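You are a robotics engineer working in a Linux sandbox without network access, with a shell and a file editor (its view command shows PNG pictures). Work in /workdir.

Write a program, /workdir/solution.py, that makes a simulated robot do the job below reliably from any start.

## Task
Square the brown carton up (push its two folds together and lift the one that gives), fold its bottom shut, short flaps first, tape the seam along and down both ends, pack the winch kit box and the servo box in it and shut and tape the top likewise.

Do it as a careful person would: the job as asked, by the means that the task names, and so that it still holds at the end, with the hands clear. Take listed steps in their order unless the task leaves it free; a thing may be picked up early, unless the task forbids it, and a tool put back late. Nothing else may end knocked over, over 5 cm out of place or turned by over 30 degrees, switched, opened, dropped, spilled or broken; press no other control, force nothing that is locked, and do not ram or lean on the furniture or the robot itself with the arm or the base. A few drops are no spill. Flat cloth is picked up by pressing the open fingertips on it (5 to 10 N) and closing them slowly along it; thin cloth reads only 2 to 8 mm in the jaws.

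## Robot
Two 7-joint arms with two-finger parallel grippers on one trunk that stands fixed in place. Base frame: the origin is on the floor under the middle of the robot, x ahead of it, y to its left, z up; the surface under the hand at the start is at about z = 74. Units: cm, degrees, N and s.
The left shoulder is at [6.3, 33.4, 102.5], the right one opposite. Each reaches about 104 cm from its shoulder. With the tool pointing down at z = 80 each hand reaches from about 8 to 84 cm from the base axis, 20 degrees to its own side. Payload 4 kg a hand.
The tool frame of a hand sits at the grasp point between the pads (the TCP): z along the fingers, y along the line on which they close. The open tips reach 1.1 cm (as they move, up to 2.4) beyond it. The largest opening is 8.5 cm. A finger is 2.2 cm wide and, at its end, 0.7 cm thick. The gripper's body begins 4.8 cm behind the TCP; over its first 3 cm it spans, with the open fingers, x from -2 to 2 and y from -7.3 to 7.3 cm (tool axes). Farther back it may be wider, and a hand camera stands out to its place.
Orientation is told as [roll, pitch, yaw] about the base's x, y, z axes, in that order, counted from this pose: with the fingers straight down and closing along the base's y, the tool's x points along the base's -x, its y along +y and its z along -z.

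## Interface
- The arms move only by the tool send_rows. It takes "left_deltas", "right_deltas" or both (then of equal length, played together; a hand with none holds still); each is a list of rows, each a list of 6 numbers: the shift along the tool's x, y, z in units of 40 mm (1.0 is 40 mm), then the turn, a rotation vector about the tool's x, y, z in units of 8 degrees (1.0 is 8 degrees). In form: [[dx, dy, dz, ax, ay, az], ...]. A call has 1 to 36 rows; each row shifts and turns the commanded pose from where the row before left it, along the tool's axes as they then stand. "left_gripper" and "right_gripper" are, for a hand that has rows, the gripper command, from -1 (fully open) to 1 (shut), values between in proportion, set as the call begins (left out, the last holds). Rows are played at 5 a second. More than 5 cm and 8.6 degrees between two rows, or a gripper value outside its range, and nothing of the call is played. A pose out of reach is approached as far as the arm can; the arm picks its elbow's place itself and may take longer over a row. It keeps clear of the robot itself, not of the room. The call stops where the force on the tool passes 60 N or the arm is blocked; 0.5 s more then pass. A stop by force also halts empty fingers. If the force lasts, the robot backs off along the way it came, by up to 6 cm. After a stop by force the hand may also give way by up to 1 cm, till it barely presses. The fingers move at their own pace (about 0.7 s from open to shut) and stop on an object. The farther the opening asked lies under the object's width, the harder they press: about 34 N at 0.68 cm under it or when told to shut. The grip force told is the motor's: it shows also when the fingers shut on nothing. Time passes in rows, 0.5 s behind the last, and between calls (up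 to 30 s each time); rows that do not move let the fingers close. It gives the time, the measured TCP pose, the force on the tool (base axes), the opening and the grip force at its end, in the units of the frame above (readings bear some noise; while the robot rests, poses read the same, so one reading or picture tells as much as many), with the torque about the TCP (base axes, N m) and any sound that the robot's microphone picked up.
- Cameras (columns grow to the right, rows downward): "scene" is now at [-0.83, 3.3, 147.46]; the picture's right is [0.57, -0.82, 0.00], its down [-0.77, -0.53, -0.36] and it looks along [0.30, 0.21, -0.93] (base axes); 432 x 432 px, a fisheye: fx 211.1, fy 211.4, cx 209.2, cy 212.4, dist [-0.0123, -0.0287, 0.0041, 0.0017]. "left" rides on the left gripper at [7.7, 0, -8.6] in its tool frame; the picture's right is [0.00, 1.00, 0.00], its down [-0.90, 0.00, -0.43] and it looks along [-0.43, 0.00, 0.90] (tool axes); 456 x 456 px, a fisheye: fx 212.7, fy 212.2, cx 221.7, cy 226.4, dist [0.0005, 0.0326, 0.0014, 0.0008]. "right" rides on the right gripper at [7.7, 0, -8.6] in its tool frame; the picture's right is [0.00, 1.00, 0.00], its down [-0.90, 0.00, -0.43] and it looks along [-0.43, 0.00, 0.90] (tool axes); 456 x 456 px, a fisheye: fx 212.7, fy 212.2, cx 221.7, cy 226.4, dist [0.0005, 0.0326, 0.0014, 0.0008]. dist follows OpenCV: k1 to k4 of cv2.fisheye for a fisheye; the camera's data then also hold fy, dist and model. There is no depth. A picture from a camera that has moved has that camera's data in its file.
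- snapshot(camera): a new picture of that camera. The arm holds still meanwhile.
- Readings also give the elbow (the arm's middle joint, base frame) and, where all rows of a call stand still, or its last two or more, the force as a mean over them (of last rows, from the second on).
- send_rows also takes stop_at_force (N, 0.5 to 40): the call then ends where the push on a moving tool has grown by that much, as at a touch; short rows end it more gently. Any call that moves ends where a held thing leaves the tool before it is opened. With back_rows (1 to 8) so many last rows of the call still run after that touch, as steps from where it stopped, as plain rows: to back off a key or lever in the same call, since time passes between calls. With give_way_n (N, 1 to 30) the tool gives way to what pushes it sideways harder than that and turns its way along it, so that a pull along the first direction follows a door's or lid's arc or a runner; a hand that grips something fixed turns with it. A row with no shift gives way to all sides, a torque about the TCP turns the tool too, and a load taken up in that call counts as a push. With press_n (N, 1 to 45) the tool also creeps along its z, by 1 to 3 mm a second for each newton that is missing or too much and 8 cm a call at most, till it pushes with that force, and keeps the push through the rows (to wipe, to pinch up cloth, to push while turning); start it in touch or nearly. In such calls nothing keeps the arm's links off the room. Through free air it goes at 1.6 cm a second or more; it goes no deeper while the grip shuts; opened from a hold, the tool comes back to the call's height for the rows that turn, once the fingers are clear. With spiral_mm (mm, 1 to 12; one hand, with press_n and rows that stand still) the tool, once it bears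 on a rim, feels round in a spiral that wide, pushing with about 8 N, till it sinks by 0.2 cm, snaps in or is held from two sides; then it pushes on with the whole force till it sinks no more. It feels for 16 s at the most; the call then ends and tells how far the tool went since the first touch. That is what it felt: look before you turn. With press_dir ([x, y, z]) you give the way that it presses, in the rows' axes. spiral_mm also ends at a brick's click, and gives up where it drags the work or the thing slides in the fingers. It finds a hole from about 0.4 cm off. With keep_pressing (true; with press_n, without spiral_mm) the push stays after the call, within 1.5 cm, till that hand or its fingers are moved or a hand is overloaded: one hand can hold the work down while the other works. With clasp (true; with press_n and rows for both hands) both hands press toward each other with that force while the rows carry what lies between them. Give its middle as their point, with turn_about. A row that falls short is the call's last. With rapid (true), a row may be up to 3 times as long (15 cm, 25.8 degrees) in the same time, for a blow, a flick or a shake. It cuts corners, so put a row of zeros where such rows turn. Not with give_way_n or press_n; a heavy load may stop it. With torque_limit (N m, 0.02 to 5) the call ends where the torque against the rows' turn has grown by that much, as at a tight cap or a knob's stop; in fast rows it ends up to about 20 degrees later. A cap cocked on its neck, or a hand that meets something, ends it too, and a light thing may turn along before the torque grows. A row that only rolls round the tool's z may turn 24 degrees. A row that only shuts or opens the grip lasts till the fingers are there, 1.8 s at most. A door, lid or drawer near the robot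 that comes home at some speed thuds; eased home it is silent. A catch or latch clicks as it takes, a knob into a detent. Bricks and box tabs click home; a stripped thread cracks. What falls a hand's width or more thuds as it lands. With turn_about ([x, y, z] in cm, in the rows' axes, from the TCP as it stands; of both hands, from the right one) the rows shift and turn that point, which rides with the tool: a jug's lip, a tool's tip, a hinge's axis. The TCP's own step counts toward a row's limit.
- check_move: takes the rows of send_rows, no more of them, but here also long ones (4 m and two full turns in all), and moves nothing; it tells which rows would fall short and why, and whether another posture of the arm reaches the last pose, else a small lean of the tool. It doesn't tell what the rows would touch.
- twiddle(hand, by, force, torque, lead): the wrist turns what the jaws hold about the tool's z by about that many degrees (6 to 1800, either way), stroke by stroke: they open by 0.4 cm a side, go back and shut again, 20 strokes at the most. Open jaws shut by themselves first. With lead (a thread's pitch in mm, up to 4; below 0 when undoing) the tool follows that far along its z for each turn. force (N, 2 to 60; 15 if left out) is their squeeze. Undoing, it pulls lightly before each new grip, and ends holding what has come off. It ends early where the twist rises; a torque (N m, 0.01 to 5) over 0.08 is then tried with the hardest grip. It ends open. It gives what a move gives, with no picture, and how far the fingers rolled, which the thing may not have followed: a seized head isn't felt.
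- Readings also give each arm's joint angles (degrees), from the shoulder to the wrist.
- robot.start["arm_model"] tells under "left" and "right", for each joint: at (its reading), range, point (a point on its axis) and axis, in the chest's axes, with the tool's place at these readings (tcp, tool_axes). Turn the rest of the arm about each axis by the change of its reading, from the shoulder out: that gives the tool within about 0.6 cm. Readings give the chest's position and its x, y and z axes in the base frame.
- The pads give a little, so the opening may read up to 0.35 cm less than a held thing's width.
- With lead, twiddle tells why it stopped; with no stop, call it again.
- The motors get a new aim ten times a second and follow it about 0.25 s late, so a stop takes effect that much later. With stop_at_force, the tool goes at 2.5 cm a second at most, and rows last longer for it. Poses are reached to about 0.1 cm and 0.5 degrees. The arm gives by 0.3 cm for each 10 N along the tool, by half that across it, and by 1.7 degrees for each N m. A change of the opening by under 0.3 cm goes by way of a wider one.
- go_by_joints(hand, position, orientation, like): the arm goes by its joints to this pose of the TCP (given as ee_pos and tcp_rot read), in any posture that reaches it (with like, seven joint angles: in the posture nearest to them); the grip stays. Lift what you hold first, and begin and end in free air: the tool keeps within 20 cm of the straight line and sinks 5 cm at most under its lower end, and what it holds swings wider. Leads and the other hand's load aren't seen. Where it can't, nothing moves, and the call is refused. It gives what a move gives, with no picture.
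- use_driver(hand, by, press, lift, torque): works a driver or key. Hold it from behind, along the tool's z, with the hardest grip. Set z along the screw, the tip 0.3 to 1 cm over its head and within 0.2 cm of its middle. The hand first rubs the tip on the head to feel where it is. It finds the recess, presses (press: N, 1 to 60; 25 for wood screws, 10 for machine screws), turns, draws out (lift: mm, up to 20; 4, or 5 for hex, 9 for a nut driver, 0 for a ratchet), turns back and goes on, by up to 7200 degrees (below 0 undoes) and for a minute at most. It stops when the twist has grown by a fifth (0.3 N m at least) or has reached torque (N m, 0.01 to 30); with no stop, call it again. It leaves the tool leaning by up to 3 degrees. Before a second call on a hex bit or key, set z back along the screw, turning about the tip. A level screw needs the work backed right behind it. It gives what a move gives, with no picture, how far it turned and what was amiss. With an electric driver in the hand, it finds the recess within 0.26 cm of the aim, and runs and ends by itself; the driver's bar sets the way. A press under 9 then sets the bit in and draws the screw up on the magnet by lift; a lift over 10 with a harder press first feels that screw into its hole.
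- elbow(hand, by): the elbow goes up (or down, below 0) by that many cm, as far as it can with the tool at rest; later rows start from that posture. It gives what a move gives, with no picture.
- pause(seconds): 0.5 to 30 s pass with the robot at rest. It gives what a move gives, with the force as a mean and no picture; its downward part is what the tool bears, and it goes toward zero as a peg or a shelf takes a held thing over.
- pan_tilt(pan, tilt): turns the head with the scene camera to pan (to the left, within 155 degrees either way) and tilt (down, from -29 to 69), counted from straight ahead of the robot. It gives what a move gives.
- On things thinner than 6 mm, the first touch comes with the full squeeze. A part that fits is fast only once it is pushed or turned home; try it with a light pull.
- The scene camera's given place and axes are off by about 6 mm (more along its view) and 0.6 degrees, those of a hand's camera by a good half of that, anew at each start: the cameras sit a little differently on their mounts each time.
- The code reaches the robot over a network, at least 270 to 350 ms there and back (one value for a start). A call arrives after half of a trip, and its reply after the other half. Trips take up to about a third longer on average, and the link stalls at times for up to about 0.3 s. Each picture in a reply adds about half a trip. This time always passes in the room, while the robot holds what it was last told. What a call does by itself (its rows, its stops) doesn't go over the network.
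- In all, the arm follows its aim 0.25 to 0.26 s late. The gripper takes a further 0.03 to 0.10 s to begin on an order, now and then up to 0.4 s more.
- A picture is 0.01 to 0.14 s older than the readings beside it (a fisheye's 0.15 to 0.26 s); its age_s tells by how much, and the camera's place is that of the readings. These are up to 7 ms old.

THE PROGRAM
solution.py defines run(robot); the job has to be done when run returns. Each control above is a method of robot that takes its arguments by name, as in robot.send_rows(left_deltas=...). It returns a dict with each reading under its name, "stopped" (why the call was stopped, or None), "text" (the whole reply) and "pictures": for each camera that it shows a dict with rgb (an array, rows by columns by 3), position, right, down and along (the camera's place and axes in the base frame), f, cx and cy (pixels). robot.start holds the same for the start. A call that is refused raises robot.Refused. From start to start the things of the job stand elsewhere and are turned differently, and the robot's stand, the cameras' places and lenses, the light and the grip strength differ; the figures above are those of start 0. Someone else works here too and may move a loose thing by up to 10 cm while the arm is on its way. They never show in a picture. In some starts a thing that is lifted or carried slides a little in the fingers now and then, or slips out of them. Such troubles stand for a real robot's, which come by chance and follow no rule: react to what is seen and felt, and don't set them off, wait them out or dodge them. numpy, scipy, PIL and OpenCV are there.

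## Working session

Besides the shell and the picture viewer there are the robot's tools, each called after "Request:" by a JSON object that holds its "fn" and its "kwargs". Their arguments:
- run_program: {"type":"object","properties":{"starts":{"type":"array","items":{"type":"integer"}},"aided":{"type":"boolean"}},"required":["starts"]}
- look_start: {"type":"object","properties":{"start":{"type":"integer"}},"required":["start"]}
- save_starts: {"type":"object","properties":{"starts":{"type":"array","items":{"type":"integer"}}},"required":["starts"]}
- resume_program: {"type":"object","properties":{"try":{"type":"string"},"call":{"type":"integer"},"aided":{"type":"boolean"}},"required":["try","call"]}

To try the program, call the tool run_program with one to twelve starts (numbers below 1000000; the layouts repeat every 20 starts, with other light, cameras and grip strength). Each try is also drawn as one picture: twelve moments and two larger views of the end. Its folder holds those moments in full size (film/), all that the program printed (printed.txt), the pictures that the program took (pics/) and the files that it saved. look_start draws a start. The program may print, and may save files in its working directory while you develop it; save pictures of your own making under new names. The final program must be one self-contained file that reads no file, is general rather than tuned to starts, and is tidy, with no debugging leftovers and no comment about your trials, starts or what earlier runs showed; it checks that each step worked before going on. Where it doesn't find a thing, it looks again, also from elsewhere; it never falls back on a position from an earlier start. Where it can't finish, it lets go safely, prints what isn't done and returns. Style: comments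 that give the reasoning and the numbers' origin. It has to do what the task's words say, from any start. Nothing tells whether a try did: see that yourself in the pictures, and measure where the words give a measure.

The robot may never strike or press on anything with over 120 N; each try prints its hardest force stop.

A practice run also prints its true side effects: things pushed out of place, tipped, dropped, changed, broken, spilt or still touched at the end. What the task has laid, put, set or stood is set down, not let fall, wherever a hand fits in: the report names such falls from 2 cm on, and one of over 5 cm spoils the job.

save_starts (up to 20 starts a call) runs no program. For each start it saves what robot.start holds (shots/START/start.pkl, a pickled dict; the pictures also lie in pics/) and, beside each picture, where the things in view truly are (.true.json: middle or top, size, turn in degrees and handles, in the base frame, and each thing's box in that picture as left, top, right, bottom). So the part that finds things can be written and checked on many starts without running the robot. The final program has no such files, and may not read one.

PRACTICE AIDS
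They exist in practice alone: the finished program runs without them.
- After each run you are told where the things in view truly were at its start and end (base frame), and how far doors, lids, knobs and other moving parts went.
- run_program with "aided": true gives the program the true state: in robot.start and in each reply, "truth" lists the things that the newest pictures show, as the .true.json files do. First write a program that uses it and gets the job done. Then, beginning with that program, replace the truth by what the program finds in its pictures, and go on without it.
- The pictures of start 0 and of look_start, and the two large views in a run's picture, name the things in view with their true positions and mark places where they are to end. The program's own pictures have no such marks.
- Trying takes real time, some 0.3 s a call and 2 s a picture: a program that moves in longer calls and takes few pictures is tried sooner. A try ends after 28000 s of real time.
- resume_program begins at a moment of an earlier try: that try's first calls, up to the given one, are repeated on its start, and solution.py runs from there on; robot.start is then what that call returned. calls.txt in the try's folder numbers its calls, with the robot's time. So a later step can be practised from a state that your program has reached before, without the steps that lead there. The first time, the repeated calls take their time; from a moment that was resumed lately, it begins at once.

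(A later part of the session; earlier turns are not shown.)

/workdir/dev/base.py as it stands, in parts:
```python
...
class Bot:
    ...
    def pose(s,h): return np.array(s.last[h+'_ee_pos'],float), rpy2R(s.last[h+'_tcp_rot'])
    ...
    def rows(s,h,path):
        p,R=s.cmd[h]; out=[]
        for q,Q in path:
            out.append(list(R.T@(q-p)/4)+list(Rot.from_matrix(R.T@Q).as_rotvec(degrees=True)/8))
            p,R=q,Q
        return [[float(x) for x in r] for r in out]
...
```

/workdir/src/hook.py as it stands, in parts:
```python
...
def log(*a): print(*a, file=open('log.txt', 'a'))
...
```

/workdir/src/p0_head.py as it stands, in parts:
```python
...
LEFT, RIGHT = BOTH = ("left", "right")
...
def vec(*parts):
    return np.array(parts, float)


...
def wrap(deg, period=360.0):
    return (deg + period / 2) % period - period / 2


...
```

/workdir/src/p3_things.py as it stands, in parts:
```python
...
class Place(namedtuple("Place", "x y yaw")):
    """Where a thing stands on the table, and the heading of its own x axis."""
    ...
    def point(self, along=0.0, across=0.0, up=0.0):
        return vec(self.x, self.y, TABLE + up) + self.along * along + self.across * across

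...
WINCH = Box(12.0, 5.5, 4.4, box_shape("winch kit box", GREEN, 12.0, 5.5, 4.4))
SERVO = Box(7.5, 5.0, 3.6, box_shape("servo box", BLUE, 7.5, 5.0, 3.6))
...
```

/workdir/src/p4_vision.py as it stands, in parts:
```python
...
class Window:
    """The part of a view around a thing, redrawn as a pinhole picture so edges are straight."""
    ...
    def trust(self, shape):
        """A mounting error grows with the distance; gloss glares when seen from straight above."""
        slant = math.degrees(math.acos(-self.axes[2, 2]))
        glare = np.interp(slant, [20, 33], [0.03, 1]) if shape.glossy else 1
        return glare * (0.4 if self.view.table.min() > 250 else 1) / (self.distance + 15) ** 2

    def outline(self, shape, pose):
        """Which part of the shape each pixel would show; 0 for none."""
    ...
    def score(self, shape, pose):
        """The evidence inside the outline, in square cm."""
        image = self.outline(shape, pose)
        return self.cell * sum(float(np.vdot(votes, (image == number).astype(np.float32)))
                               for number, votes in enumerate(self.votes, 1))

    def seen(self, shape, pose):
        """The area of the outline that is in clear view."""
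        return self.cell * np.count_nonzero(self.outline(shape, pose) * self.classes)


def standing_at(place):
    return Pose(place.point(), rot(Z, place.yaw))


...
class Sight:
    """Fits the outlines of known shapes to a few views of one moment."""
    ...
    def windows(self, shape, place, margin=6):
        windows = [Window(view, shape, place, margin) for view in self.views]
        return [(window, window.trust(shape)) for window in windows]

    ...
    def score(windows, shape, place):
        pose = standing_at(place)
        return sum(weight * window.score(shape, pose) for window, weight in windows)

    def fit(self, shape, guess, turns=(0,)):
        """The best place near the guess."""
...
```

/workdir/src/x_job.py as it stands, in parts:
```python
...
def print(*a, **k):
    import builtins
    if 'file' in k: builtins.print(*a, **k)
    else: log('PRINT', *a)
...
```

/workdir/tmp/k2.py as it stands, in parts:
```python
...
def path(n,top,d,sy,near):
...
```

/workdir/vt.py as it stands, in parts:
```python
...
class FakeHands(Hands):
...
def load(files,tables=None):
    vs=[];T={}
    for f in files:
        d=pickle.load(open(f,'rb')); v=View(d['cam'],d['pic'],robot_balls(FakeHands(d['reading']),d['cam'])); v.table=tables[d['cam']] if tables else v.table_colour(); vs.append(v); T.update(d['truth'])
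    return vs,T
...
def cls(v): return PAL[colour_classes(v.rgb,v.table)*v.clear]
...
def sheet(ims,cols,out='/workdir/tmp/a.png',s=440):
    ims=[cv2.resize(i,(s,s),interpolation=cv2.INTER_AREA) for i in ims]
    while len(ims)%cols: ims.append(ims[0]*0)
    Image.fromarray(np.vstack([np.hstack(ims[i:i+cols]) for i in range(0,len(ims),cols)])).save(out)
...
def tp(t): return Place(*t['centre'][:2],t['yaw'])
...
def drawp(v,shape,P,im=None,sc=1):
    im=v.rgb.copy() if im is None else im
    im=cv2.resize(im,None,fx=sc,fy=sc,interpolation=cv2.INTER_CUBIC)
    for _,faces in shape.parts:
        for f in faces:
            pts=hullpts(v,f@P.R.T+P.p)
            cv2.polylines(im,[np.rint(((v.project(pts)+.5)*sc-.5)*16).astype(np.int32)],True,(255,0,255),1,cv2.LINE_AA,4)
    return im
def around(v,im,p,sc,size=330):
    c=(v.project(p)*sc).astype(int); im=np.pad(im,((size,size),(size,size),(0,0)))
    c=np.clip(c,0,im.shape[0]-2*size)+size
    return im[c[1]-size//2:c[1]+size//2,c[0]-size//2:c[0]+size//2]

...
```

Request:
{"fn": "run_program", "kwargs": {"starts": [1002,102,122,108,109,110,111,112], "aided": true}}

```text
start 1002: the program ran to its end; ended at 60 s after 25 calls; force stops 0; side effects: none; picture: runs/079_start1002/film.png
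truly, at the start (base frame, cm): winch kit box middle [59.0, 20.4, 76.2], turned 9.0 degrees; brown carton inside top [45.3, -8.1, 81.8], turned -98.0 degrees; servo box middle [64.3, 9.2, 75.8], turned -25.0 degrees; brown carton back wall middle [47.7, -23.6, 75.1], turned to 178.0 degrees (shut 90.0, open 0.0); brown carton back top flap middle [56.6, -24.8, 75.1], turned to 0.0 degrees (shut 90.0, open 0.0); brown carton back bottom flap middle [38.9, -22.4, 75.1], turned to 0.0 degrees (shut 90.0, open 0.0); brown carton front top flap middle [58.5, -9.9, 74.2], turned to 0.0 degrees (shut 90.0, open 0.0); brown carton left wall middle [50.2, -5.3, 74.8], turned to 2.0 degrees (shut 90.0, open 0.0); brown carton front bottom flap middle [40.9, -7.6, 74.2], turned to 0.0 degrees (shut 90.0, open 0.0); brown carton left bottom flap middle [41.8, -4.1, 74.8], turned to 0.0 degrees (shut 90.0, open 0.0); brown carton left top flap middle [58.6, -6.4, 74.8], turned to 0.0 degrees (shut 90.0, open 0.0); red tape gun middle [53.1, -48.4, 76.9], turned 10.0 degrees; carton leaflet middle [88.2, -25.4, 87.3], turned -91.0 degrees
truly, at the end (base frame, cm): brown carton middle [49.7, -8.7, 74.2], turned -98.0 degrees; winch kit box middle [59.0, 20.4, 76.2], turned 9.0 degrees; brown carton inside top [45.3, -8.1, 81.8], turned -98.0 degrees; servo box middle [64.3, 9.2, 75.8], turned -25.0 degrees; brown carton left top flap middle [58.6, -6.4, 74.8], turned to 0.0 degrees (shut 90.0, open 0.0); brown carton left wall middle [50.2, -5.3, 74.8], turned to 2.0 degrees (shut 90.0, open 0.0); brown carton front top flap middle [58.5, -9.9, 74.2], turned to 0.0 degrees (shut 90.0, open 0.0); teal club t-shirt middle [85.1, 23.2, 77.8]; brown carton left bottom flap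 middle [41.8, -4.1, 74.8], turned to 0.0 degrees (shut 90.0, open 0.0); red tape gun middle [53.1, -48.4, 76.9], turned 10.0 degrees; brown carton front bottom flap middle [40.9, -7.6, 74.2], turned to 0.0 degrees (shut 90.0, open 0.0); brown carton right wall middle [47.3, -27.1, 74.4], turned to 2.0 degrees (shut 90.0, open 0.0); brown carton back wall middle [47.7, -23.6, 75.1], turned to 178.0 degrees (shut 90.0, open 0.0); brown carton right bottom flap middle [38.9, -26.0, 74.4], turned to -0.0 degrees (shut 90.0, open 0.0); brown carton right top flap middle [55.7, -28.2, 74.4], turned to -0.0 degrees (shut 90.0, open 0.0); brown carton back bottom flap middle [38.9, -22.4, 75.1], turned to 0.0 degrees (shut 90.0, open 0.0)
truly, parts that move: brown carton back wall turns from 90 (shut) to 0 (open) degrees: 178 at the start, 178 to 178 on the way, 178 at the end; brown carton back top flap turns from 90 (shut) to 0 (open) degrees: 0 at the start, 0 to 0 on the way, 0 at the end; brown carton back bottom flap turns from 90 (shut) to 0 (open) degrees: 0 at the start, 0 to 0 on the way, 0 at the end; brown carton front top flap turns from 90 (shut) to 0 (open) degrees: 0 at the start, 0 to 0 on the way, 0 at the end; brown carton left wall turns from 90 (shut) to 0 (open) degrees: 2 at the start, 2 to 2 on the way, 2 at the end; brown carton front bottom flap turns from 90 (shut) to 0 (open) degrees: 0 at the start, 0 to 0 on the way, 0 at the end; brown carton left bottom flap turns from 90 (shut) to 0 (open) degrees: 0 at the start, 0 to 0 on the way, 0 at the end; brown carton left top flap turns from 90 (shut) to 0 (open) degrees: 0 at the start, 0 to 0 on the way, 0 at the end

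start 102: the program ran to its end; ended at 57 s after 25 calls; force stops 0; side effects: none; picture: runs/079_start102/film.png
truly, at the start (base frame, cm): brown carton middle [49.7, -8.7, 74.2], turned -98.0 degrees; winch kit box middle [59.0, 20.4, 76.2], turned 9.0 degrees; brown carton inside top [45.3, -8.1, 81.8], turned -98.0 degrees; servo box middle [64.3, 9.2, 75.8], turned -25.0 degrees; brown carton back wall middle [47.7, -23.6, 75.1], turned to 178.0 degrees (shut 90.0, open 0.0); brown carton back top flap middle [56.6, -24.8, 75.1], turned to 0.0 degrees (shut 90.0, open 0.0); brown carton back bottom flap middle [38.9, -22.4, 75.1], turned to 0.0 degrees (shut 90.0, open 0.0); brown carton left wall middle [50.2, -5.3, 74.8], turned to 2.0 degrees (shut 90.0, open 0.0); brown carton left bottom flap middle [41.8, -4.1, 74.8], turned to 0.0 degrees (shut 90.0, open 0.0); brown carton front top flap middle [58.5, -9.9, 74.2], turned to 0.0 degrees (shut 90.0, open 0.0); brown carton left top flap middle [58.6, -6.4, 74.8], turned to 0.0 degrees (shut 90.0, open 0.0); brown carton front bottom flap middle [40.9, -7.6, 74.2], turned to 0.0 degrees (shut 90.0, open 0.0); red tape gun middle [53.1, -48.4, 76.9], turned 10.0 degrees; teal club t-shirt middle [85.1, 23.2, 77.8]; carton leaflet middle [88.2, -25.4, 87.3], turned -91.0 degrees
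truly, at the end (base frame, cm): brown carton middle [49.7, -8.7, 74.2], turned -98.0 degrees; winch kit box middle [59.0, 20.4, 76.2], turned 9.0 degrees; brown carton inside top [45.3, -8.1, 81.8], turned -98.0 degrees; servo box middle [64.3, 9.2, 75.8], turned -25.0 degrees; brown carton left top flap middle [58.6, -6.4, 74.8], turned to 0.0 degrees (shut 90.0, open 0.0); brown carton left wall middle [50.2, -5.3, 74.8], turned to 2.0 degrees (shut 90.0, open 0.0); brown carton front top flap middle [58.5, -9.9, 74.2], turned to 0.0 degrees (shut 90.0, open 0.0); teal club t-shirt middle [85.1, 23.2, 77.8]; brown carton left bottom flap middle [41.8, -4.1, 74.8], turned to 0.0 degrees (shut 90.0, open 0.0); red tape gun middle [53.1, -48.4, 76.9], turned 10.0 degrees; brown carton front bottom flap middle [40.9, -7.6, 74.2], turned to 0.0 degrees (shut 90.0, open 0.0); brown carton right wall middle [47.3, -27.1, 74.4], turned to 2.0 degrees (shut 90.0, open 0.0); brown carton back wall middle [47.7, -23.6, 75.1], turned to 178.0 degrees (shut 90.0, open 0.0); brown carton right bottom flap middle [38.9, -26.0, 74.4], turned to -0.0 degrees (shut 90.0, open 0.0); brown carton right top flap middle [55.7, -28.2, 74.4], turned to -0.0 degrees (shut 90.0, open 0.0); brown carton back bottom flap middle [38.9, -22.4, 75.1], turned to 0.0 degrees (shut 90.0, open 0.0)
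truly, parts that move: brown carton back wall turns from 90 (shut) to 0 (open) degrees: 178 at the start, 178 to 178 on the way, 178 at the end; brown carton back top flap turns from 90 (shut) to 0 (open) degrees: 0 at the start, 0 to 0 on the way, 0 at the end; brown carton back bottom flap turns from 90 (shut) to 0 (open) degrees: 0 at the start, 0 to 0 on the way, 0 at the end; brown carton left wall turns from 90 (shut) to 0 (open) degrees: 2 at the start, 2 to 2 on the way, 2 at the end; brown carton left bottom flap turns from 90 (shut) to 0 (open) degrees: 0 at the start, 0 to 0 on the way, 0 at the end; brown carton front top flap turns from 90 (shut) to 0 (open) degrees: 0 at the start, 0 to 0 on the way, 0 at the end; brown carton left top flap turns from 90 (shut) to 0 (open) degrees: 0 at the start, 0 to 0 on the way, 0 at the end; brown carton front bottom flap turns from 90 (shut) to 0 (open) degrees: 0 at the start, 0 to 0 on the way, 0 at the end

start 122: the program ran to its end; ended at 56 s after 25 calls; force stops 0; side effects: none; picture: runs/079_start122/film.png
truly, at the start (base frame, cm): brown carton middle [49.7, -8.8, 74.2], turned -98.0 degrees; winch kit box middle [59.0, 20.4, 76.2], turned 9.0 degrees; brown carton inside top [45.3, -8.2, 81.8], turned -98.0 degrees; servo box middle [64.3, 9.2, 75.8], turned -25.0 degrees; brown carton back wall middle [47.7, -23.6, 75.1], turned to 178.0 degrees (shut 90.0, open 0.0); brown carton back top flap middle [56.5, -24.8, 75.1], turned to 0.0 degrees (shut 90.0, open 0.0); brown carton back bottom flap middle [38.9, -22.4, 75.1], turned to 0.0 degrees (shut 90.0, open 0.0); brown carton front top flap middle [58.5, -9.9, 74.2], turned to 0.0 degrees (shut 90.0, open 0.0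); brown carton left wall middle [50.2, -5.3, 74.8], turned to 2.0 degrees (shut 90.0, open 0.0); brown carton left top flap middle [58.6, -6.4, 74.8], turned to 0.0 degrees (shut 90.0, open 0.0); brown carton front bottom flap middle [40.9, -7.6, 74.2], turned to 0.0 degrees (shut 90.0, open 0.0); brown carton left bottom flap middle [41.8, -4.1, 74.8], turned to 0.0 degrees (shut 90.0, open 0.0); red tape gun middle [53.1, -48.4, 76.9], turned 10.0 degrees; carton leaflet middle [88.2, -25.4, 87.3], turned -91.0 degrees
truly, at the end (base frame, cm): brown carton middle [49.7, -8.8, 74.2], turned -98.0 degrees; winch kit box middle [59.0, 20.4, 76.2], turned 9.0 degrees; brown carton inside top [45.3, -8.2, 81.8], turned -98.0 degrees; servo box middle [64.3, 9.2, 75.8], turned -25.0 degrees; brown carton left top flap middle [58.6, -6.4, 74.8], turned to 0.0 degrees (shut 90.0, open 0.0); brown carton left wall middle [50.2, -5.3, 74.8], turned to 2.0 degrees (shut 90.0, open 0.0); brown carton front top flap middle [58.5, -9.9, 74.2], turned to 0.0 degrees (shut 90.0, open 0.0); teal club t-shirt middle [85.1, 23.1, 77.8]; brown carton left bottom flap middle [41.8, -4.1, 74.8], turned to 0.0 degrees (shut 90.0, open 0.0); red tape gun middle [53.1, -48.4, 76.9], turned 10.0 degrees; brown carton front bottom flap middle [40.9, -7.6, 74.2], turned to 0.0 degrees (shut 90.0, open 0.0); brown carton right wall middle [47.3, -27.1, 74.4], turned to 2.0 degrees (shut 90.0, open 0.0); brown carton back wall middle [47.7, -23.6, 75.1], turned to 178.0 degrees (shut 90.0, open 0.0); brown carton right bottom flap middle [38.9, -26.0, 74.4], turned to -0.0 degrees (shut 90.0, open 0.0); brown carton right top flap middle [55.7, -28.2, 74.4], turned to -0.0 degrees (shut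 90.0, open 0.0); brown carton back bottom flap middle [38.9, -22.4, 75.1], turned to 0.0 degrees (shut 90.0, open 0.0)
truly, parts that move: brown carton back wall turns from 90 (shut) to 0 (open) degrees: 178 at the start, 178 to 178 on the way, 178 at the end; brown carton back top flap turns from 90 (shut) to 0 (open) degrees: 0 at the start, 0 to 0 on the way, 0 at the end; brown carton back bottom flap turns from 90 (shut) to 0 (open) degrees: 0 at the start, 0 to 0 on the way, 0 at the end; brown carton front top flap turns from 90 (shut) to 0 (open) degrees: 0 at the start, 0 to 0 on the way, 0 at the end; brown carton left wall turns from 90 (shut) to 0 (open) degrees: 2 at the start, 2 to 2 on the way, 2 at the end; brown carton left top flap turns from 90 (shut) to 0 (open) degrees: 0 at the start, 0 to 0 on the way, 0 at the end; brown carton front bottom flap turns from 90 (shut) to 0 (open) degrees: 0 at the start, 0 to 0 on the way, 0 at the end; brown carton left bottom flap turns from 90 (shut) to 0 (open) degrees: 0 at the start, 0 to 0 on the way, 0 at the end

start 108: the program ran to its end; ended at 45 s after 23 calls; force stops 0; side effects: none; picture: runs/079_start108/film.png
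truly, at the start (base frame, cm): brown carton middle [49.6, 1.4, 74.2], turned -94.0 degrees; winch kit box middle [33.9, 28.1, 76.2], turned -65.0 degrees; brown carton inside top [45.1, 1.7, 81.8], turned -94.0 degrees; servo box middle [55.6, 27.2, 75.8], turned -74.0 degrees; brown carton back top flap middle [57.3, -14.2, 75.1], turned to 0.0 degrees (shut 90.0, open 0.0); brown carton back wall middle [48.5, -13.6, 75.1], turned to 178.0 degrees (shut 90.0, open 0.0); brown carton front top flap middle [58.5, 0.7, 74.2], turned to 0.0 degrees (shut 90.0, open 0.0); brown carton back bottom flap middle [39.6, -12.9, 75.1], turned to 0.0 degrees (shut 90.0, open 0.0); brown carton left top flap middle [58.3, 4.2, 74.8], turned to 0.0 degrees (shut 90.0, open 0.0); brown carton left wall middle [49.9, 4.9, 74.8], turned to 2.0 degrees (shut 90.0, open 0.0); carton leaflet middle [78.7, -9.9, 87.3], turned -107.0 degrees; brown carton front bottom flap middle [40.7, 2.0, 74.2], turned to 0.0 degrees (shut 90.0, open 0.0); brown carton left bottom flap middle [41.4, 5.5, 74.8], turned to 0.0 degrees (shut 90.0, open 0.0); teal club t-shirt middle [75.1, 33.1, 77.8]; red tape gun middle [45.5, -45.9, 76.9], turned 18.0 degrees
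truly, at the end (base frame, cm): brown carton middle [49.6, 1.4, 74.2], turned -94.0 degrees; winch kit box middle [33.9, 28.1, 76.2], turned -65.0 degrees; brown carton inside top [45.1, 1.7, 81.8], turned -94.0 degrees; servo box middle [55.6, 27.2, 75.8], turned -74.0 degrees; teal club t-shirt middle [75.1, 33.1, 77.8]; brown carton left wall middle [49.9, 4.9, 74.8], turned to 2.0 degrees (shut 90.0, open 0.0); brown carton left top flap middle [58.3, 4.2, 74.8], turned to 0.0 degrees (shut 90.0, open 0.0); red tape gun middle [45.5, -45.9, 76.9], turned 18.0 degrees; brown carton left bottom flap middle [41.4, 5.5, 74.8], turned to 0.0 degrees (shut 90.0, open 0.0); brown carton front top flap middle [58.5, 0.7, 74.2], turned to 0.0 degrees (shut 90.0, open 0.0); brown carton front bottom flap middle [40.7, 2.0, 74.2], turned to 0.0 degrees (shut 90.0, open 0.0); brown carton right wall middle [48.2, -17.1, 74.4], turned to 2.0 degrees (shut 90.0, open 0.0); brown carton right bottom flap middle [39.7, -16.4, 74.4], turned to -0.0 degrees (shut 90.0, open 0.0); brown carton right top flap middle [56.7, -17.7, 74.4], turned to -0.0 degrees (shut 90.0, open 0.0); brown carton back wall middle [48.5, -13.6, 75.1], turned to 178.0 degrees (shut 90.0, open 0.0); brown carton back bottom flap middle [39.6, -12.9, 75.1], turned to 0.0 degrees (shut 90.0, open 0.0)
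truly, parts that move: brown carton back top flap turns from 90 (shut) to 0 (open) degrees: 0 at the start, 0 to 0 on the way, 0 at the end; brown carton back wall turns from 90 (shut) to 0 (open) degrees: 178 at the start, 178 to 178 on the way, 178 at the end; brown carton front top flap turns from 90 (shut) to 0 (open) degrees: 0 at the start, 0 to 0 on the way, 0 at the end; brown carton back bottom flap turns from 90 (shut) to 0 (open) degrees: 0 at the start, 0 to 0 on the way, 0 at the end; brown carton left top flap turns from 90 (shut) to 0 (open) degrees: 0 at the start, 0 to 0 on the way, 0 at the end; brown carton left wall turns from 90 (shut) to 0 (open) degrees: 2 at the start, 2 to 2 on the way, 2 at the end; brown carton front bottom flap turns from 90 (shut) to 0 (open) degrees: 0 at the start, 0 to 0 on the way, 0 at the end; brown carton left bottom flap turns from 90 (shut) to 0 (open) degrees: 0 at the start, 0 to 0 on the way, 0 at the end

start 109: the program ran to its end; ended at 62 s after 26 calls; force stops 0; side effects: none; picture: runs/079_start109/film.png
truly, at the start (base frame, cm): brown carton middle [49.3, -5.7, 74.2], turned -89.0 degrees; winch kit box middle [34.0, 11.0, 76.2], turned -11.0 degrees; brown carton inside top [44.9, -5.7, 81.8], turned -89.0 degrees; servo box middle [42.3, 20.9, 75.8], turned 145.0 degrees; brown carton back bottom flap middle [40.6, -20.8, 75.1], turned to 0.0 degrees (shut 90.0, open 0.0); brown carton back wall middle [49.5, -20.6, 75.1], turned to 178.0 degrees (shut 90.0, open 0.0); brown carton front bottom flap middle [40.4, -5.8, 74.2], turned to 0.0 degrees (shut 90.0, open 0.0); brown carton left bottom flap middle [40.8, -2.3, 74.8], turned to 0.0 degrees (shut 90.0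, open 0.0); brown carton back top flap middle [58.4, -20.5, 75.1], turned to 0.0 degrees (shut 90.0, open 0.0); brown carton left wall middle [49.3, -2.1, 74.8], turned to 2.0 degrees (shut 90.0, open 0.0); brown carton front top flap middle [58.2, -5.5, 74.2], turned to 0.0 degrees (shut 90.0, open 0.0); brown carton left top flap middle [57.8, -2.0, 74.8], turned to 0.0 degrees (shut 90.0, open 0.0); teal club t-shirt middle [75.1, 28.2, 77.8]; red tape gun middle [44.6, -47.5, 76.9], turned 24.0 degrees; carton leaflet middle [78.7, -16.4, 87.3], turned -85.0 degrees
truly, at the end (base frame, cm): brown carton middle [49.3, -5.7, 74.2], turned -89.0 degrees; winch kit box middle [34.0, 11.0, 76.2], turned -11.0 degrees; brown carton inside top [44.9, -5.7, 81.8], turned -89.0 degrees; servo box middle [42.3, 20.9, 75.8], turned 145.0 degrees; brown carton left bottom flap middle [40.8, -2.3, 74.8], turned to 0.0 degrees (shut 90.0, open 0.0); brown carton left wall middle [49.3, -2.1, 74.8], turned to 2.0 degrees (shut 90.0, open 0.0); red tape gun middle [44.6, -47.5, 76.9], turned 24.0 degrees; brown carton front bottom flap middle [40.4, -5.8, 74.2], turned to 0.0 degrees (shut 90.0, open 0.0); brown carton left top flap middle [57.8, -2.0, 74.8], turned to 0.0 degrees (shut 90.0, open 0.0); brown carton right bottom flap middle [41.1, -24.3, 74.4], turned to -0.0 degrees (shut 90.0, open 0.0); brown carton right wall middle [49.6, -24.2, 74.4], turned to 2.0 degrees (shut 90.0, open 0.0); brown carton back bottom flap middle [40.6, -20.8, 75.1], turned to 0.0 degrees (shut 90.0, open 0.0); brown carton back wall middle [49.5, -20.6, 75.1], turned to 178.0 degrees (shut 90.0, open 0.0); teal club t-shirt middle [75.1, 28.2, 77.8]; brown carton right top flap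 middle [58.0, -24.0, 74.4], turned to -0.0 degrees (shut 90.0, open 0.0); brown carton back top flap middle [58.4, -20.5, 75.1], turned to 0.0 degrees (shut 90.0, open 0.0)
truly, parts that move: brown carton back bottom flap turns from 90 (shut) to 0 (open) degrees: 0 at the start, 0 to 0 on the way, 0 at the end; brown carton back wall turns from 90 (shut) to 0 (open) degrees: 178 at the start, 178 to 178 on the way, 178 at the end; brown carton front bottom flap turns from 90 (shut) to 0 (open) degrees: 0 at the start, 0 to 0 on the way, 0 at the end; brown carton left bottom flap turns from 90 (shut) to 0 (open) degrees: 0 at the start, 0 to 0 on the way, 0 at the end; brown carton back top flap turns from 90 (shut) to 0 (open) degrees: 0 at the start, 0 to 0 on the way, 0 at the end; brown carton left wall turns from 90 (shut) to 0 (open) degrees: 2 at the start, 2 to 2 on the way, 2 at the end; brown carton front top flap turns from 90 (shut) to 0 (open) degrees: 0 at the start, 0 to 0 on the way, 0 at the end; brown carton left top flap turns from 90 (shut) to 0 (open) degrees: 0 at the start, 0 to 0 on the way, 0 at the end

start 110: the program ran to its end; ended at 44 s after 23 calls; force stops 0; side effects: none; picture: runs/079_start110/film.png
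truly, at the start (base frame, cm): brown carton middle [35.5, -1.2, 74.2], turned -66.0 degrees; winch kit box middle [38.4, 20.2, 76.2], turned -20.0 degrees; brown carton inside top [31.4, -3.0, 81.8], turned -66.0 degrees; servo box middle [42.9, 33.4, 75.8], turned -145.0 degrees; carton leaflet middle [68.3, -6.7, 87.3], turned -76.0 degrees; brown carton back top flap middle [49.6, -11.4, 75.1], turned to 0.0 degrees (shut 90.0, open 0.0); brown carton back wall middle [41.5, -14.9, 75.1], turned to 178.0 degrees (shut 90.0, open 0.0); brown carton front top flap middle [43.6, 2.4, 74.2], turned to 0.0 degrees (shut 90.0, open 0.0); brown carton left top flap middle [41.9, 5.4, 74.8], turned to 0.0 degrees (shut 90.0, open 0.0); teal club t-shirt middle [70.1, 33.1, 77.8]; brown carton left wall middle [34.1, 2.0, 74.8], turned to 2.0 degrees (shut 90.0, open 0.0); brown carton back bottom flap middle [33.3, -18.5, 75.1], turned to 0.0 degrees (shut 90.0, open 0.0); brown carton front bottom flap middle [27.3, -4.7, 74.2], turned to 0.0 degrees (shut 90.0, open 0.0); brown carton left bottom flap middle [26.3, -1.4, 74.8], turned to 0.0 degrees (shut 90.0, open 0.0); red tape gun middle [43.5, -43.2, 76.9], turned -4.0 degrees
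truly, at the end (base frame, cm): winch kit box middle [38.4, 20.2, 76.2], turned -20.0 degrees; brown carton inside top [31.4, -3.0, 81.8], turned -66.0 degrees; servo box middle [42.9, 33.4, 75.8], turned -145.0 degrees; red tape gun middle [43.5, -43.2, 76.9], turned -4.0 degrees; teal club t-shirt middle [70.1, 33.1, 77.8]; brown carton left top flap middle [41.9, 5.4, 74.8], turned to 0.0 degrees (shut 90.0, open 0.0); brown carton front top flap middle [43.6, 2.4, 74.2], turned to 0.0 degrees (shut 90.0, open 0.0); brown carton left wall middle [34.1, 2.0, 74.8], turned to 2.0 degrees (shut 90.0, open 0.0); brown carton right bottom flap middle [35.1, -21.5, 74.4], turned to -0.0 degrees (shut 90.0, open 0.0); brown carton back bottom flap middle [33.3, -18.5, 75.1], turned to 0.0 degrees (shut 90.0, open 0.0); brown carton right wall middle [42.9, -18.2, 74.4], turned to 2.0 degrees (shut 90.0, open 0.0); brown carton back wall middle [41.5, -14.9, 75.1], turned to 178.0 degrees (shut 90.0, open 0.0); brown carton right top flap middle [50.6, -14.8, 74.4], turned to -0.0 degrees (shut 90.0, open 0.0); brown carton left bottom flap middle [26.3, -1.4, 74.8], turned to 0.0 degrees (shut 90.0, open 0.0); brown carton back top flap middle [49.6, -11.4, 75.1], turned to 0.0 degrees (shut 90.0, open 0.0)
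truly, parts that move: brown carton back top flap turns from 90 (shut) to 0 (open) degrees: 0 at the start, 0 to 0 on the way, 0 at the end; brown carton back wall turns from 90 (shut) to 0 (open) degrees: 178 at the start, 178 to 178 on the way, 178 at the end; brown carton front top flap turns from 90 (shut) to 0 (open) degrees: 0 at the start, 0 to 0 on the way, 0 at the end; brown carton left top flap turns from 90 (shut) to 0 (open) degrees: 0 at the start, 0 to 0 on the way, 0 at the end; brown carton left wall turns from 90 (shut) to 0 (open) degrees: 2 at the start, 2 to 2 on the way, 2 at the end; brown carton back bottom flap turns from 90 (shut) to 0 (open) degrees: 0 at the start, 0 to 0 on the way, 0 at the end; brown carton front bottom flap turns from 90 (shut) to 0 (open) degrees: 0 at the start, 0 to 0 on the way, 0 at the end; brown carton left bottom flap turns from 90 (shut) to 0 (open) degrees: 0 at the start, 0 to 0 on the way, 0 at the end

start 111: the program ran to its end; ended at 56 s after 24 calls; force stops 0; side effects: none; picture: runs/079_start111/film.png
truly, at the start (base frame, cm): brown carton middle [49.5, -6.0, 74.2], turned -90.0 degrees; winch kit box middle [44.1, 12.8, 76.2], turned 60.0 degrees; brown carton inside top [45.0, -6.0, 81.8], turned -90.0 degrees; servo box middle [62.6, 25.0, 75.8], turned 70.0 degrees; brown carton back wall middle [49.5, -21.0, 75.1], turned to 178.0 degrees (shut 90.0, open 0.0); brown carton back top flap middle [58.4, -21.0, 75.1], turned to 0.0 degrees (shut 90.0, open 0.0); brown carton back bottom flap middle [40.6, -21.0, 75.1], turned to 0.0 degrees (shut 90.0, open 0.0); brown carton front top flap middle [58.4, -6.0, 74.2], turned to 0.0 degrees (shut 90.0, open 0.0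); brown carton left wall middle [49.5, -2.5, 74.8], turned to 2.0 degrees (shut 90.0, open 0.0); brown carton front bottom flap middle [40.6, -6.0, 74.2], turned to 0.0 degrees (shut 90.0, open 0.0); brown carton left top flap middle [58.0, -2.5, 74.8], turned to 0.0 degrees (shut 90.0, open 0.0); brown carton left bottom flap middle [41.0, -2.5, 74.8], turned to 0.0 degrees (shut 90.0, open 0.0); carton leaflet middle [77.5, -13.5, 87.3], turned -90.0 degrees; red tape gun middle [50.5, -46.4, 76.9], turned 0.0 degrees; teal club t-shirt middle [80.1, 28.2, 77.8]
truly, at the end (base frame, cm): winch kit box middle [44.1, 12.8, 76.2], turned 60.0 degrees; brown carton inside top [45.0, -6.0, 81.8], turned -90.0 degrees; servo box middle [62.6, 25.0, 75.8], turned 70.0 degrees; teal club t-shirt middle [80.1, 28.2, 77.8]; brown carton left top flap middle [58.0, -2.5, 74.8], turned to 0.0 degrees (shut 90.0, open 0.0); red tape gun middle [50.5, -46.4, 76.9], turned 0.0 degrees; brown carton left wall middle [49.5, -2.5, 74.8], turned to 2.0 degrees (shut 90.0, open 0.0); brown carton right bottom flap middle [41.0, -24.5, 74.4], turned to -0.0 degrees (shut 90.0, open 0.0); brown carton right wall middle [49.5, -24.5, 74.4], turned to 2.0 degrees (shut 90.0, open 0.0); brown carton back bottom flap middle [40.6, -21.0, 75.1], turned to 0.0 degrees (shut 90.0, open 0.0); brown carton back wall middle [49.5, -21.0, 75.1], turned to 178.0 degrees (shut 90.0, open 0.0); brown carton right top flap middle [58.0, -24.5, 74.4], turned to -0.0 degrees (shut 90.0, open 0.0); brown carton left bottom flap middle [41.0, -2.5, 74.8], turned to 0.0 degrees (shut 90.0, open 0.0); brown carton back top flap middle [58.4, -21.0, 75.1], turned to 0.0 degrees (shut 90.0, open 0.0);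 carton leaflet middle [77.5, -13.5, 87.3], turned -90.0 degrees; brown carton front bottom flap middle [40.6, -6.0, 74.2], turned to 0.0 degrees (shut 90.0, open 0.0)
truly, parts that move: brown carton back wall turns from 90 (shut) to 0 (open) degrees: 178 at the start, 178 to 178 on the way, 178 at the end; brown carton back top flap turns from 90 (shut) to 0 (open) degrees: 0 at the start, 0 to 0 on the way, 0 at the end; brown carton back bottom flap turns from 90 (shut) to 0 (open) degrees: 0 at the start, 0 to 0 on the way, 0 at the end; brown carton front top flap turns from 90 (shut) to 0 (open) degrees: 0 at the start, 0 to 0 on the way, 0 at the end; brown carton left wall turns from 90 (shut) to 0 (open) degrees: 2 at the start, 2 to 2 on the way, 2 at the end; brown carton front bottom flap turns from 90 (shut) to 0 (open) degrees: 0 at the start, 0 to 0 on the way, 0 at the end; brown carton left top flap turns from 90 (shut) to 0 (open) degrees: 0 at the start, 0 to 0 on the way, 0 at the end; brown carton left bottom flap turns from 90 (shut) to 0 (open) degrees: 0 at the start, 0 to 0 on the way, 0 at the end

start 112: the program ran to its end; ended at 57 s after 24 calls; force stops 0; side effects: none; picture: runs/079_start112/film.png
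truly, at the start (base frame, cm): brown carton middle [45.1, -6.7, 74.2], turned -95.0 degrees; winch kit box middle [37.9, 28.0, 76.2], turned 30.0 degrees; brown carton inside top [40.6, -6.3, 81.8], turned -95.0 degrees; servo box middle [63.9, 11.1, 75.8], turned 85.0 degrees; brown carton back top flap middle [52.7, -22.4, 75.1], turned to 0.0 degrees (shut 90.0, open 0.0); brown carton back wall middle [43.8, -21.6, 75.1], turned to 178.0 degrees (shut 90.0, open 0.0); brown carton front top flap middle [53.9, -7.4, 74.2], turned to 0.0 degrees (shut 90.0, open 0.0); brown carton left top flap middle [53.8, -3.9, 74.8], turned to 0.0 degrees (shut 90.0, open 0.0); brown carton left wall middle [45.4, -3.2, 74.8], turned to 2.0 degrees (shut 90.0, open 0.0); brown carton back bottom flap middle [35.0, -20.9, 75.1], turned to 0.0 degrees (shut 90.0, open 0.0); brown carton front bottom flap middle [36.2, -6.0, 74.2], turned to 0.0 degrees (shut 90.0, open 0.0); brown carton left bottom flap middle [36.9, -2.5, 74.8], turned to 0.0 degrees (shut 90.0, open 0.0); carton leaflet middle [82.1, -16.5, 87.3], turned -84.0 degrees; teal club t-shirt middle [80.1, 28.2, 77.8]; red tape gun middle [48.0, -48.9, 76.9], turned 14.0 degrees
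truly, at the end (base frame, cm): brown carton middle [45.1, -6.7, 74.2], turned -95.0 degrees; winch kit box middle [37.9, 28.0, 76.2], turned 30.0 degrees; brown carton inside top [40.6, -6.3, 81.8], turned -95.0 degrees; servo box middle [63.9, 11.1, 75.8], turned 85.0 degrees; brown carton left top flap middle [53.8, -3.9, 74.8], turned to 0.0 degrees (shut 90.0, open 0.0); brown carton front top flap middle [53.9, -7.4, 74.2], turned to 0.0 degrees (shut 90.0, open 0.0); teal club t-shirt middle [80.1, 28.2, 77.8]; brown carton left wall middle [45.4, -3.2, 74.8], turned to 2.0 degrees (shut 90.0, open 0.0); red tape gun middle [48.0, -48.9, 76.9], turned 14.0 degrees; carton leaflet middle [82.1, -16.5, 87.3], turned -84.0 degrees; brown carton left bottom flap middle [36.9, -2.5, 74.8], turned to 0.0 degrees (shut 90.0, open 0.0); brown carton right wall middle [43.5, -25.1, 74.4], turned to 2.0 degrees (shut 90.0, open 0.0); brown carton right top flap middle [52.0, -25.8, 74.4], turned to -0.0 degrees (shut 90.0, open 0.0); brown carton back wall middle [43.8, -21.6, 75.1], turned to 178.0 degrees (shut 90.0, open 0.0); brown carton back top flap middle [52.7, -22.4, 75.1], turned to 0.0 degrees (shut 90.0, open 0.0); brown carton right bottom flap middle [35.1, -24.4, 74.4], turned to -0.0 degrees (shut 90.0, open 0.0)
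truly, parts that move: brown carton back top flap turns from 90 (shut) to 0 (open) degrees: 0 at the start, 0 to 0 on the way, 0 at the end; brown carton back wall turns from 90 (shut) to 0 (open) degrees: 178 at the start, 178 to 178 on the way, 178 at the end; brown carton front top flap turns from 90 (shut) to 0 (open) degrees: 0 at the start, 0 to 0 on the way, 0 at the end; brown carton left top flap turns from 90 (shut) to 0 (open) degrees: 0 at the start, 0 to 0 on the way, 0 at the end; brown carton left wall turns from 90 (shut) to 0 (open) degrees: 2 at the start, 2 to 2 on the way, 2 at the end; brown carton back bottom flap turns from 90 (shut) to 0 (open) degrees: 0 at the start, 0 to 0 on the way, 0 at the end; brown carton front bottom flap turns from 90 (shut) to 0 (open) degrees: 0 at the start, 0 to 0 on the way, 0 at the end; brown carton left bottom flap turns from 90 (shut) to 0 (open) degrees: 0 at the start, 0 to 0 on the way, 0 at the end
```

```bash
cd /workdir; for d in runs/079_*; do echo $d; grep -v look $d/log.txt; done
```

```text
runs/079_start1002
  SEE#7 winch kit box -9.00 err -0.00 0.17 0.1
  SEE#7 servo box -9.00 err 0.03 0.13 0.8
  SEE#12 winch kit box NOT FOUND 0.11
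  SEE#16 winch kit box 0.38 err 0.22 0.22 1.0
  SEE#20 servo box 0.28 err 0.19 0.28 5.4
  SEE#24 servo box 0.52 err 0.05 0.17 0.9
runs/079_start102
  SEE#7 winch kit box -9.00 err 0.05 0.19 0.5
  SEE#7 servo box -9.00 err -0.02 0.11 -0.7
  SEE#12 winch kit box 0.20 err 0.25 0.36 1.8
  SEE#16 winch kit box 0.47 err 0.24 0.02 1.3
  SEE#20 servo box 0.47 err 0.19 0.06 2.8
  SEE#24 servo box 0.51 err 0.13 -0.03 0.3
runs/079_start108
  SEE#6 winch kit box -9.00 err 0.33 -0.01 -0.2
  SEE#6 servo box -9.00 err 0.10 0.12 0.8
  SEE#10 winch kit box 0.49 err 0.14 -0.00 -0.2
  SEE#14 winch kit box 0.24 err -0.02 0.02 0.4
  SEE#18 servo box 0.35 err 0.18 0.13 -0.4
  SEE#22 servo box 0.41 err 0.09 0.07 -0.8
runs/079_start109
  SEE#7 winch kit box -9.00 err -0.22 -0.04 -0.8
  SEE#7 servo box -9.00 err 0.22 -0.05 -1.8
  SEE#12 winch kit box 0.30 err -0.09 0.12 0.2
  SEE#16 winch kit box 0.45 err 0.03 -0.03 0.4
  SEE#21 servo box 0.53 err 0.06 0.24 0.0
  SEE#25 servo box 0.45 err 0.02 0.07 -1.2
runs/079_start110
  SEE#6 winch kit box -9.00 err -0.36 0.38 -0.9
  SEE#6 servo box -9.00 err -0.37 0.59 -0.7
  SEE#10 winch kit box 0.46 err 0.05 -0.20 0.7
  SEE#14 winch kit box 0.52 err 0.03 -0.19 -0.3
  SEE#18 servo box 0.58 err 0.36 0.14 0.1
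  SEE#22 servo box 0.40 err 0.15 0.12 -1.4
runs/079_start111
  SEE#7 winch kit box -9.00 err -0.07 -0.01 2.2
  SEE#7 servo box -9.00 err 0.15 0.11 2.0
  SEE#11 winch kit box 0.42 err -0.15 0.18 1.9
  SEE#15 winch kit box 0.36 err 0.10 0.28 0.4
  SEE#19 servo box 0.66 err 0.14 0.11 0.2
  SEE#23 servo box 0.28 err 0.50 0.19 -10.3
runs/079_start112
  SEE#7 winch kit box -9.00 err 0.14 0.11 1.8
  SEE#7 servo box -9.00 err 0.46 0.24 -0.4
  SEE#11 winch kit box 0.62 err 0.17 0.20 1.3
  SEE#15 winch kit box 0.46 err 0.30 0.21 0.5
  SEE#19 servo box 0.65 err 0.30 0.24 -0.1
  SEE#23 servo box 0.41 err 0.25 0.29 -2.8
runs/079_start122
  SEE#7 winch kit box -9.00 err 0.03 -0.04 0.3
  SEE#7 servo box -9.00 err 0.03 -0.10 0.4
  SEE#12 winch kit box 0.27 err -0.16 0.10 2.1
  SEE#16 winch kit box 0.37 err 0.01 0.02 1.5
  SEE#20 servo box 0.39 err 0.01 0.13 3.4
  SEE#24 servo box 0.46 err -0.08 -0.07 1.3
```

```bash
cd /workdir && cat > tmp/b1.py <<'E'
import sys; sys.path.insert(0,'/workdir')
from vt import *
ims=[]
for run,n,box in (('079_start1002',12,WINCH),('079_start102',12,WINCH),('079_start108',14,WINCH),('079_start111',23,SERVO)):
    d='/workdir/runs/'+run; e,tb=pickle.load(open(d+'/state01.pkl','rb'))['eyes']
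    fs=[glob.glob(f'{d}/v{k:03d}_*')[0] for k in (n-1,n)]
    vs,T=load(fs,tb); t=tp(T[box.shape.name])
    for v,f in zip(vs,fs):
        H=FakeHands(pickle.load(open(f,'rb'))['reading']); v.position+=(H.pose(v.camera).R if v.camera in BOTH else np.eye(3))@e[v.camera]
        w=Window(v,box.shape,t,6); P=standing_at(t)
        print(run,v.camera,'table',v.table,'trust',round(1e4*w.trust(box.shape),2),'slant',round(math.degrees(math.acos(-w.axes[2,2]))),'share',round(w.score(box.shape,P)/max(w.seen(box.shape,P),1e-9),2),'seen',round(w.seen(box.shape,P)))
        sc=5 if v.camera=='scene' else 2 if n==12 else 1
        ims+=[around(v,cv2.resize(v.rgb,None,fx=sc,fy=sc,interpolation=cv2.INTER_CUBIC),t.point(up=2),sc,300),around(v,drawp(v,box.shape,P,cls(v),sc),t.point(up=2),sc,300)]
sheet(ims,4,s=280)
E
python3 tmp/b1.py
```

```text
079_start1002 scene table [208. 211. 199.] trust 0.81 slant 41 share 0.48 seen 75
079_start1002 left table [231. 240. 234.] trust 4.07 slant 30 share 0.02 seen 88
079_start102 scene table [214. 208. 198.] trust 0.82 slant 40 share 0.46 seen 74
079_start102 left table [230. 224. 215.] trust 3.93 slant 30 share 0.13 seen 88
079_start108 scene table [187. 198. 205.] trust 0.86 slant 31 share 0.3 seen 31
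079_start108 left table [211. 228. 238.] trust 10.7 slant 31 share 0.23 seen 91
079_start111 scene table [222. 221. 213.] trust 0.76 slant 43 share 0.71 seen 9
079_start111 left table [224. 218. 208.] trust 12.14 slant 31 share 0.27 seen 52
```

View /workdir/tmp/a.png

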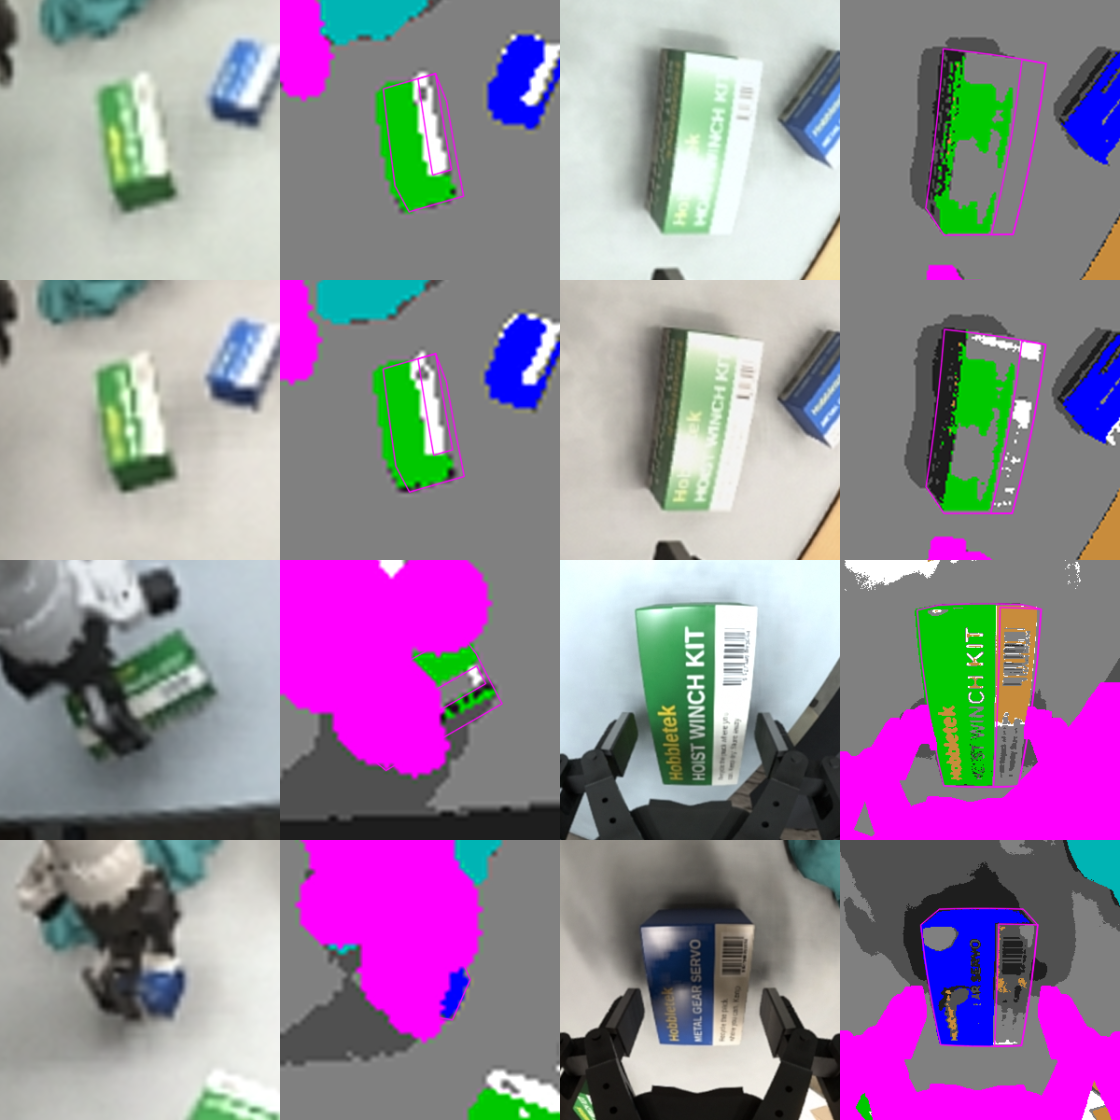

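```bash
cd /workdir && cat > tmp/b2.py <<'E'
import sys,re; sys.path.insert(0,'/workdir')
from vt import *
rng=np.random.default_rng(0); rows=[]
for d in sorted(glob.glob('/workdir/runs/07[01239]_*')+glob.glob('/workdir/runs/064_*')):
    try: e,tb=pickle.load(open(d+'/state01.pkl','rb'))['eyes']
    except Exception as x: continue
    for l in open(d+'/log.txt'):
        m=re.match(r'  SEE#(\d+) (winch|servo)',l)
        if not m: continue
        n=int(m[1]); box=WINCH if m[2]=='winch' else SERVO; fs=[]
        for k in range(n,n-3,-1):
            g=glob.glob(f'{d}/v{k:03d}_*')
            if not g: break
            fs.insert(0,g[0])
            if 'scene' in g[0]: break
        if not fs: continue
        vs,T=load(fs,tb)
        if box.shape.name not in T: continue
        t=tp(T[box.shape.name])
        for v,f in zip(vs,fs):
            H=FakeHands(pickle.load(open(f,'rb'))['reading']); v.position+=(H.pose(v.camera).R if v.camera in BOTH else np.eye(3))@e[v.camera]
        S=Sight(vs); f=S.fit(box.shape,Place(*(vec(*t)+rng.normal(0,[.5,.5,3]))))
        W=S.windows(box.shape,f.place); P=standing_at(f.place)
        col=sum(k*w.cell*np.count_nonzero((w.outline(box.shape,P)>0)&(w.classes==box.shape.colour)) for w,k in W)/sum(k*w.seen(box.shape,P) for w,k in W)
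        dv=f.place.point()-t.point()
        kind=0 if len(vs)==3 else 1 if H.pose(LEFT).p[2]>84 else 2
        rows.append((kind,f.share,col,abs(dv@t.along),abs(dv@t.across),abs(wrap(f.place.yaw-t.yaw)),T[box.shape.name]['tilt'],d[14:],n,m[2]))
for kind in range(3):
    R=[r for r in rows if r[0]==kind]; A=np.array([r[1:6] for r in R])
    print('kind',kind,len(R),'share/col min,5%,med',np.percentile(A[:,:2],[0,5,50],axis=0).T.round(2).tolist(),'err med,95,max',np.percentile(A[:,2:],[50,95,100],axis=0).T.round(2).tolist())
    for r in sorted(R,key=lambda r:r[1])[:3]: print('    ',np.round(r[1:7],2),*r[7:])
E
time python3 tmp/b2.py
```

```text
kind 0 64 share/col min,5%,med [[0.33, 0.38, 0.54], [0.44, 0.46, 0.61]] err med,95,max [[0.14, 0.39, 0.56], [0.19, 0.68, 0.95], [0.67, 2.07, 2.71]]
     [0.33 0.47 0.07 0.45 0.13 0.  ] 073_start70 7 winch
     [0.34 0.57 0.05 0.26 0.77 0.  ] 072_start53 7 winch
     [0.37 0.45 0.42 0.78 0.72 0.  ] 071_start45 6 winch
kind 1 94 share/col min,5%,med [[0.11, 0.32, 0.53], [0.32, 0.38, 0.57]] err med,95,max [[0.1, 0.29, 0.4], [0.13, 0.36, 0.46], [0.64, 2.59, 5.25]]
     [0.11 0.36 0.14 0.44 2.44 0.  ] 079_start1002 12 winch
     [0.2  0.34 0.3  0.36 2.77 0.  ] 079_start102 12 winch
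     [0.28 0.32 0.11 0.13 1.77 0.  ] 079_start122 12 winch
kind 2 75 share/col min,5%,med [[0.19, 0.29, 0.46], [0.42, 0.47, 0.56]] err med,95,max [[0.08, 0.29, 0.49], [0.09, 0.24, 0.26], [0.65, 1.77, 6.0]]
     [0.19 0.45 0.08 0.11 0.55 0.  ] 072_start59 224 winch
     [0.22 0.42 0.08 0.09 0.36 0.  ] 072_start59 17 winch
     [0.27 0.54 0.07 0.02 0.14 0.  ] 079_start108 14 winch
real	0m28.289s
user	0m25.622s
sys	0m1.508s
```

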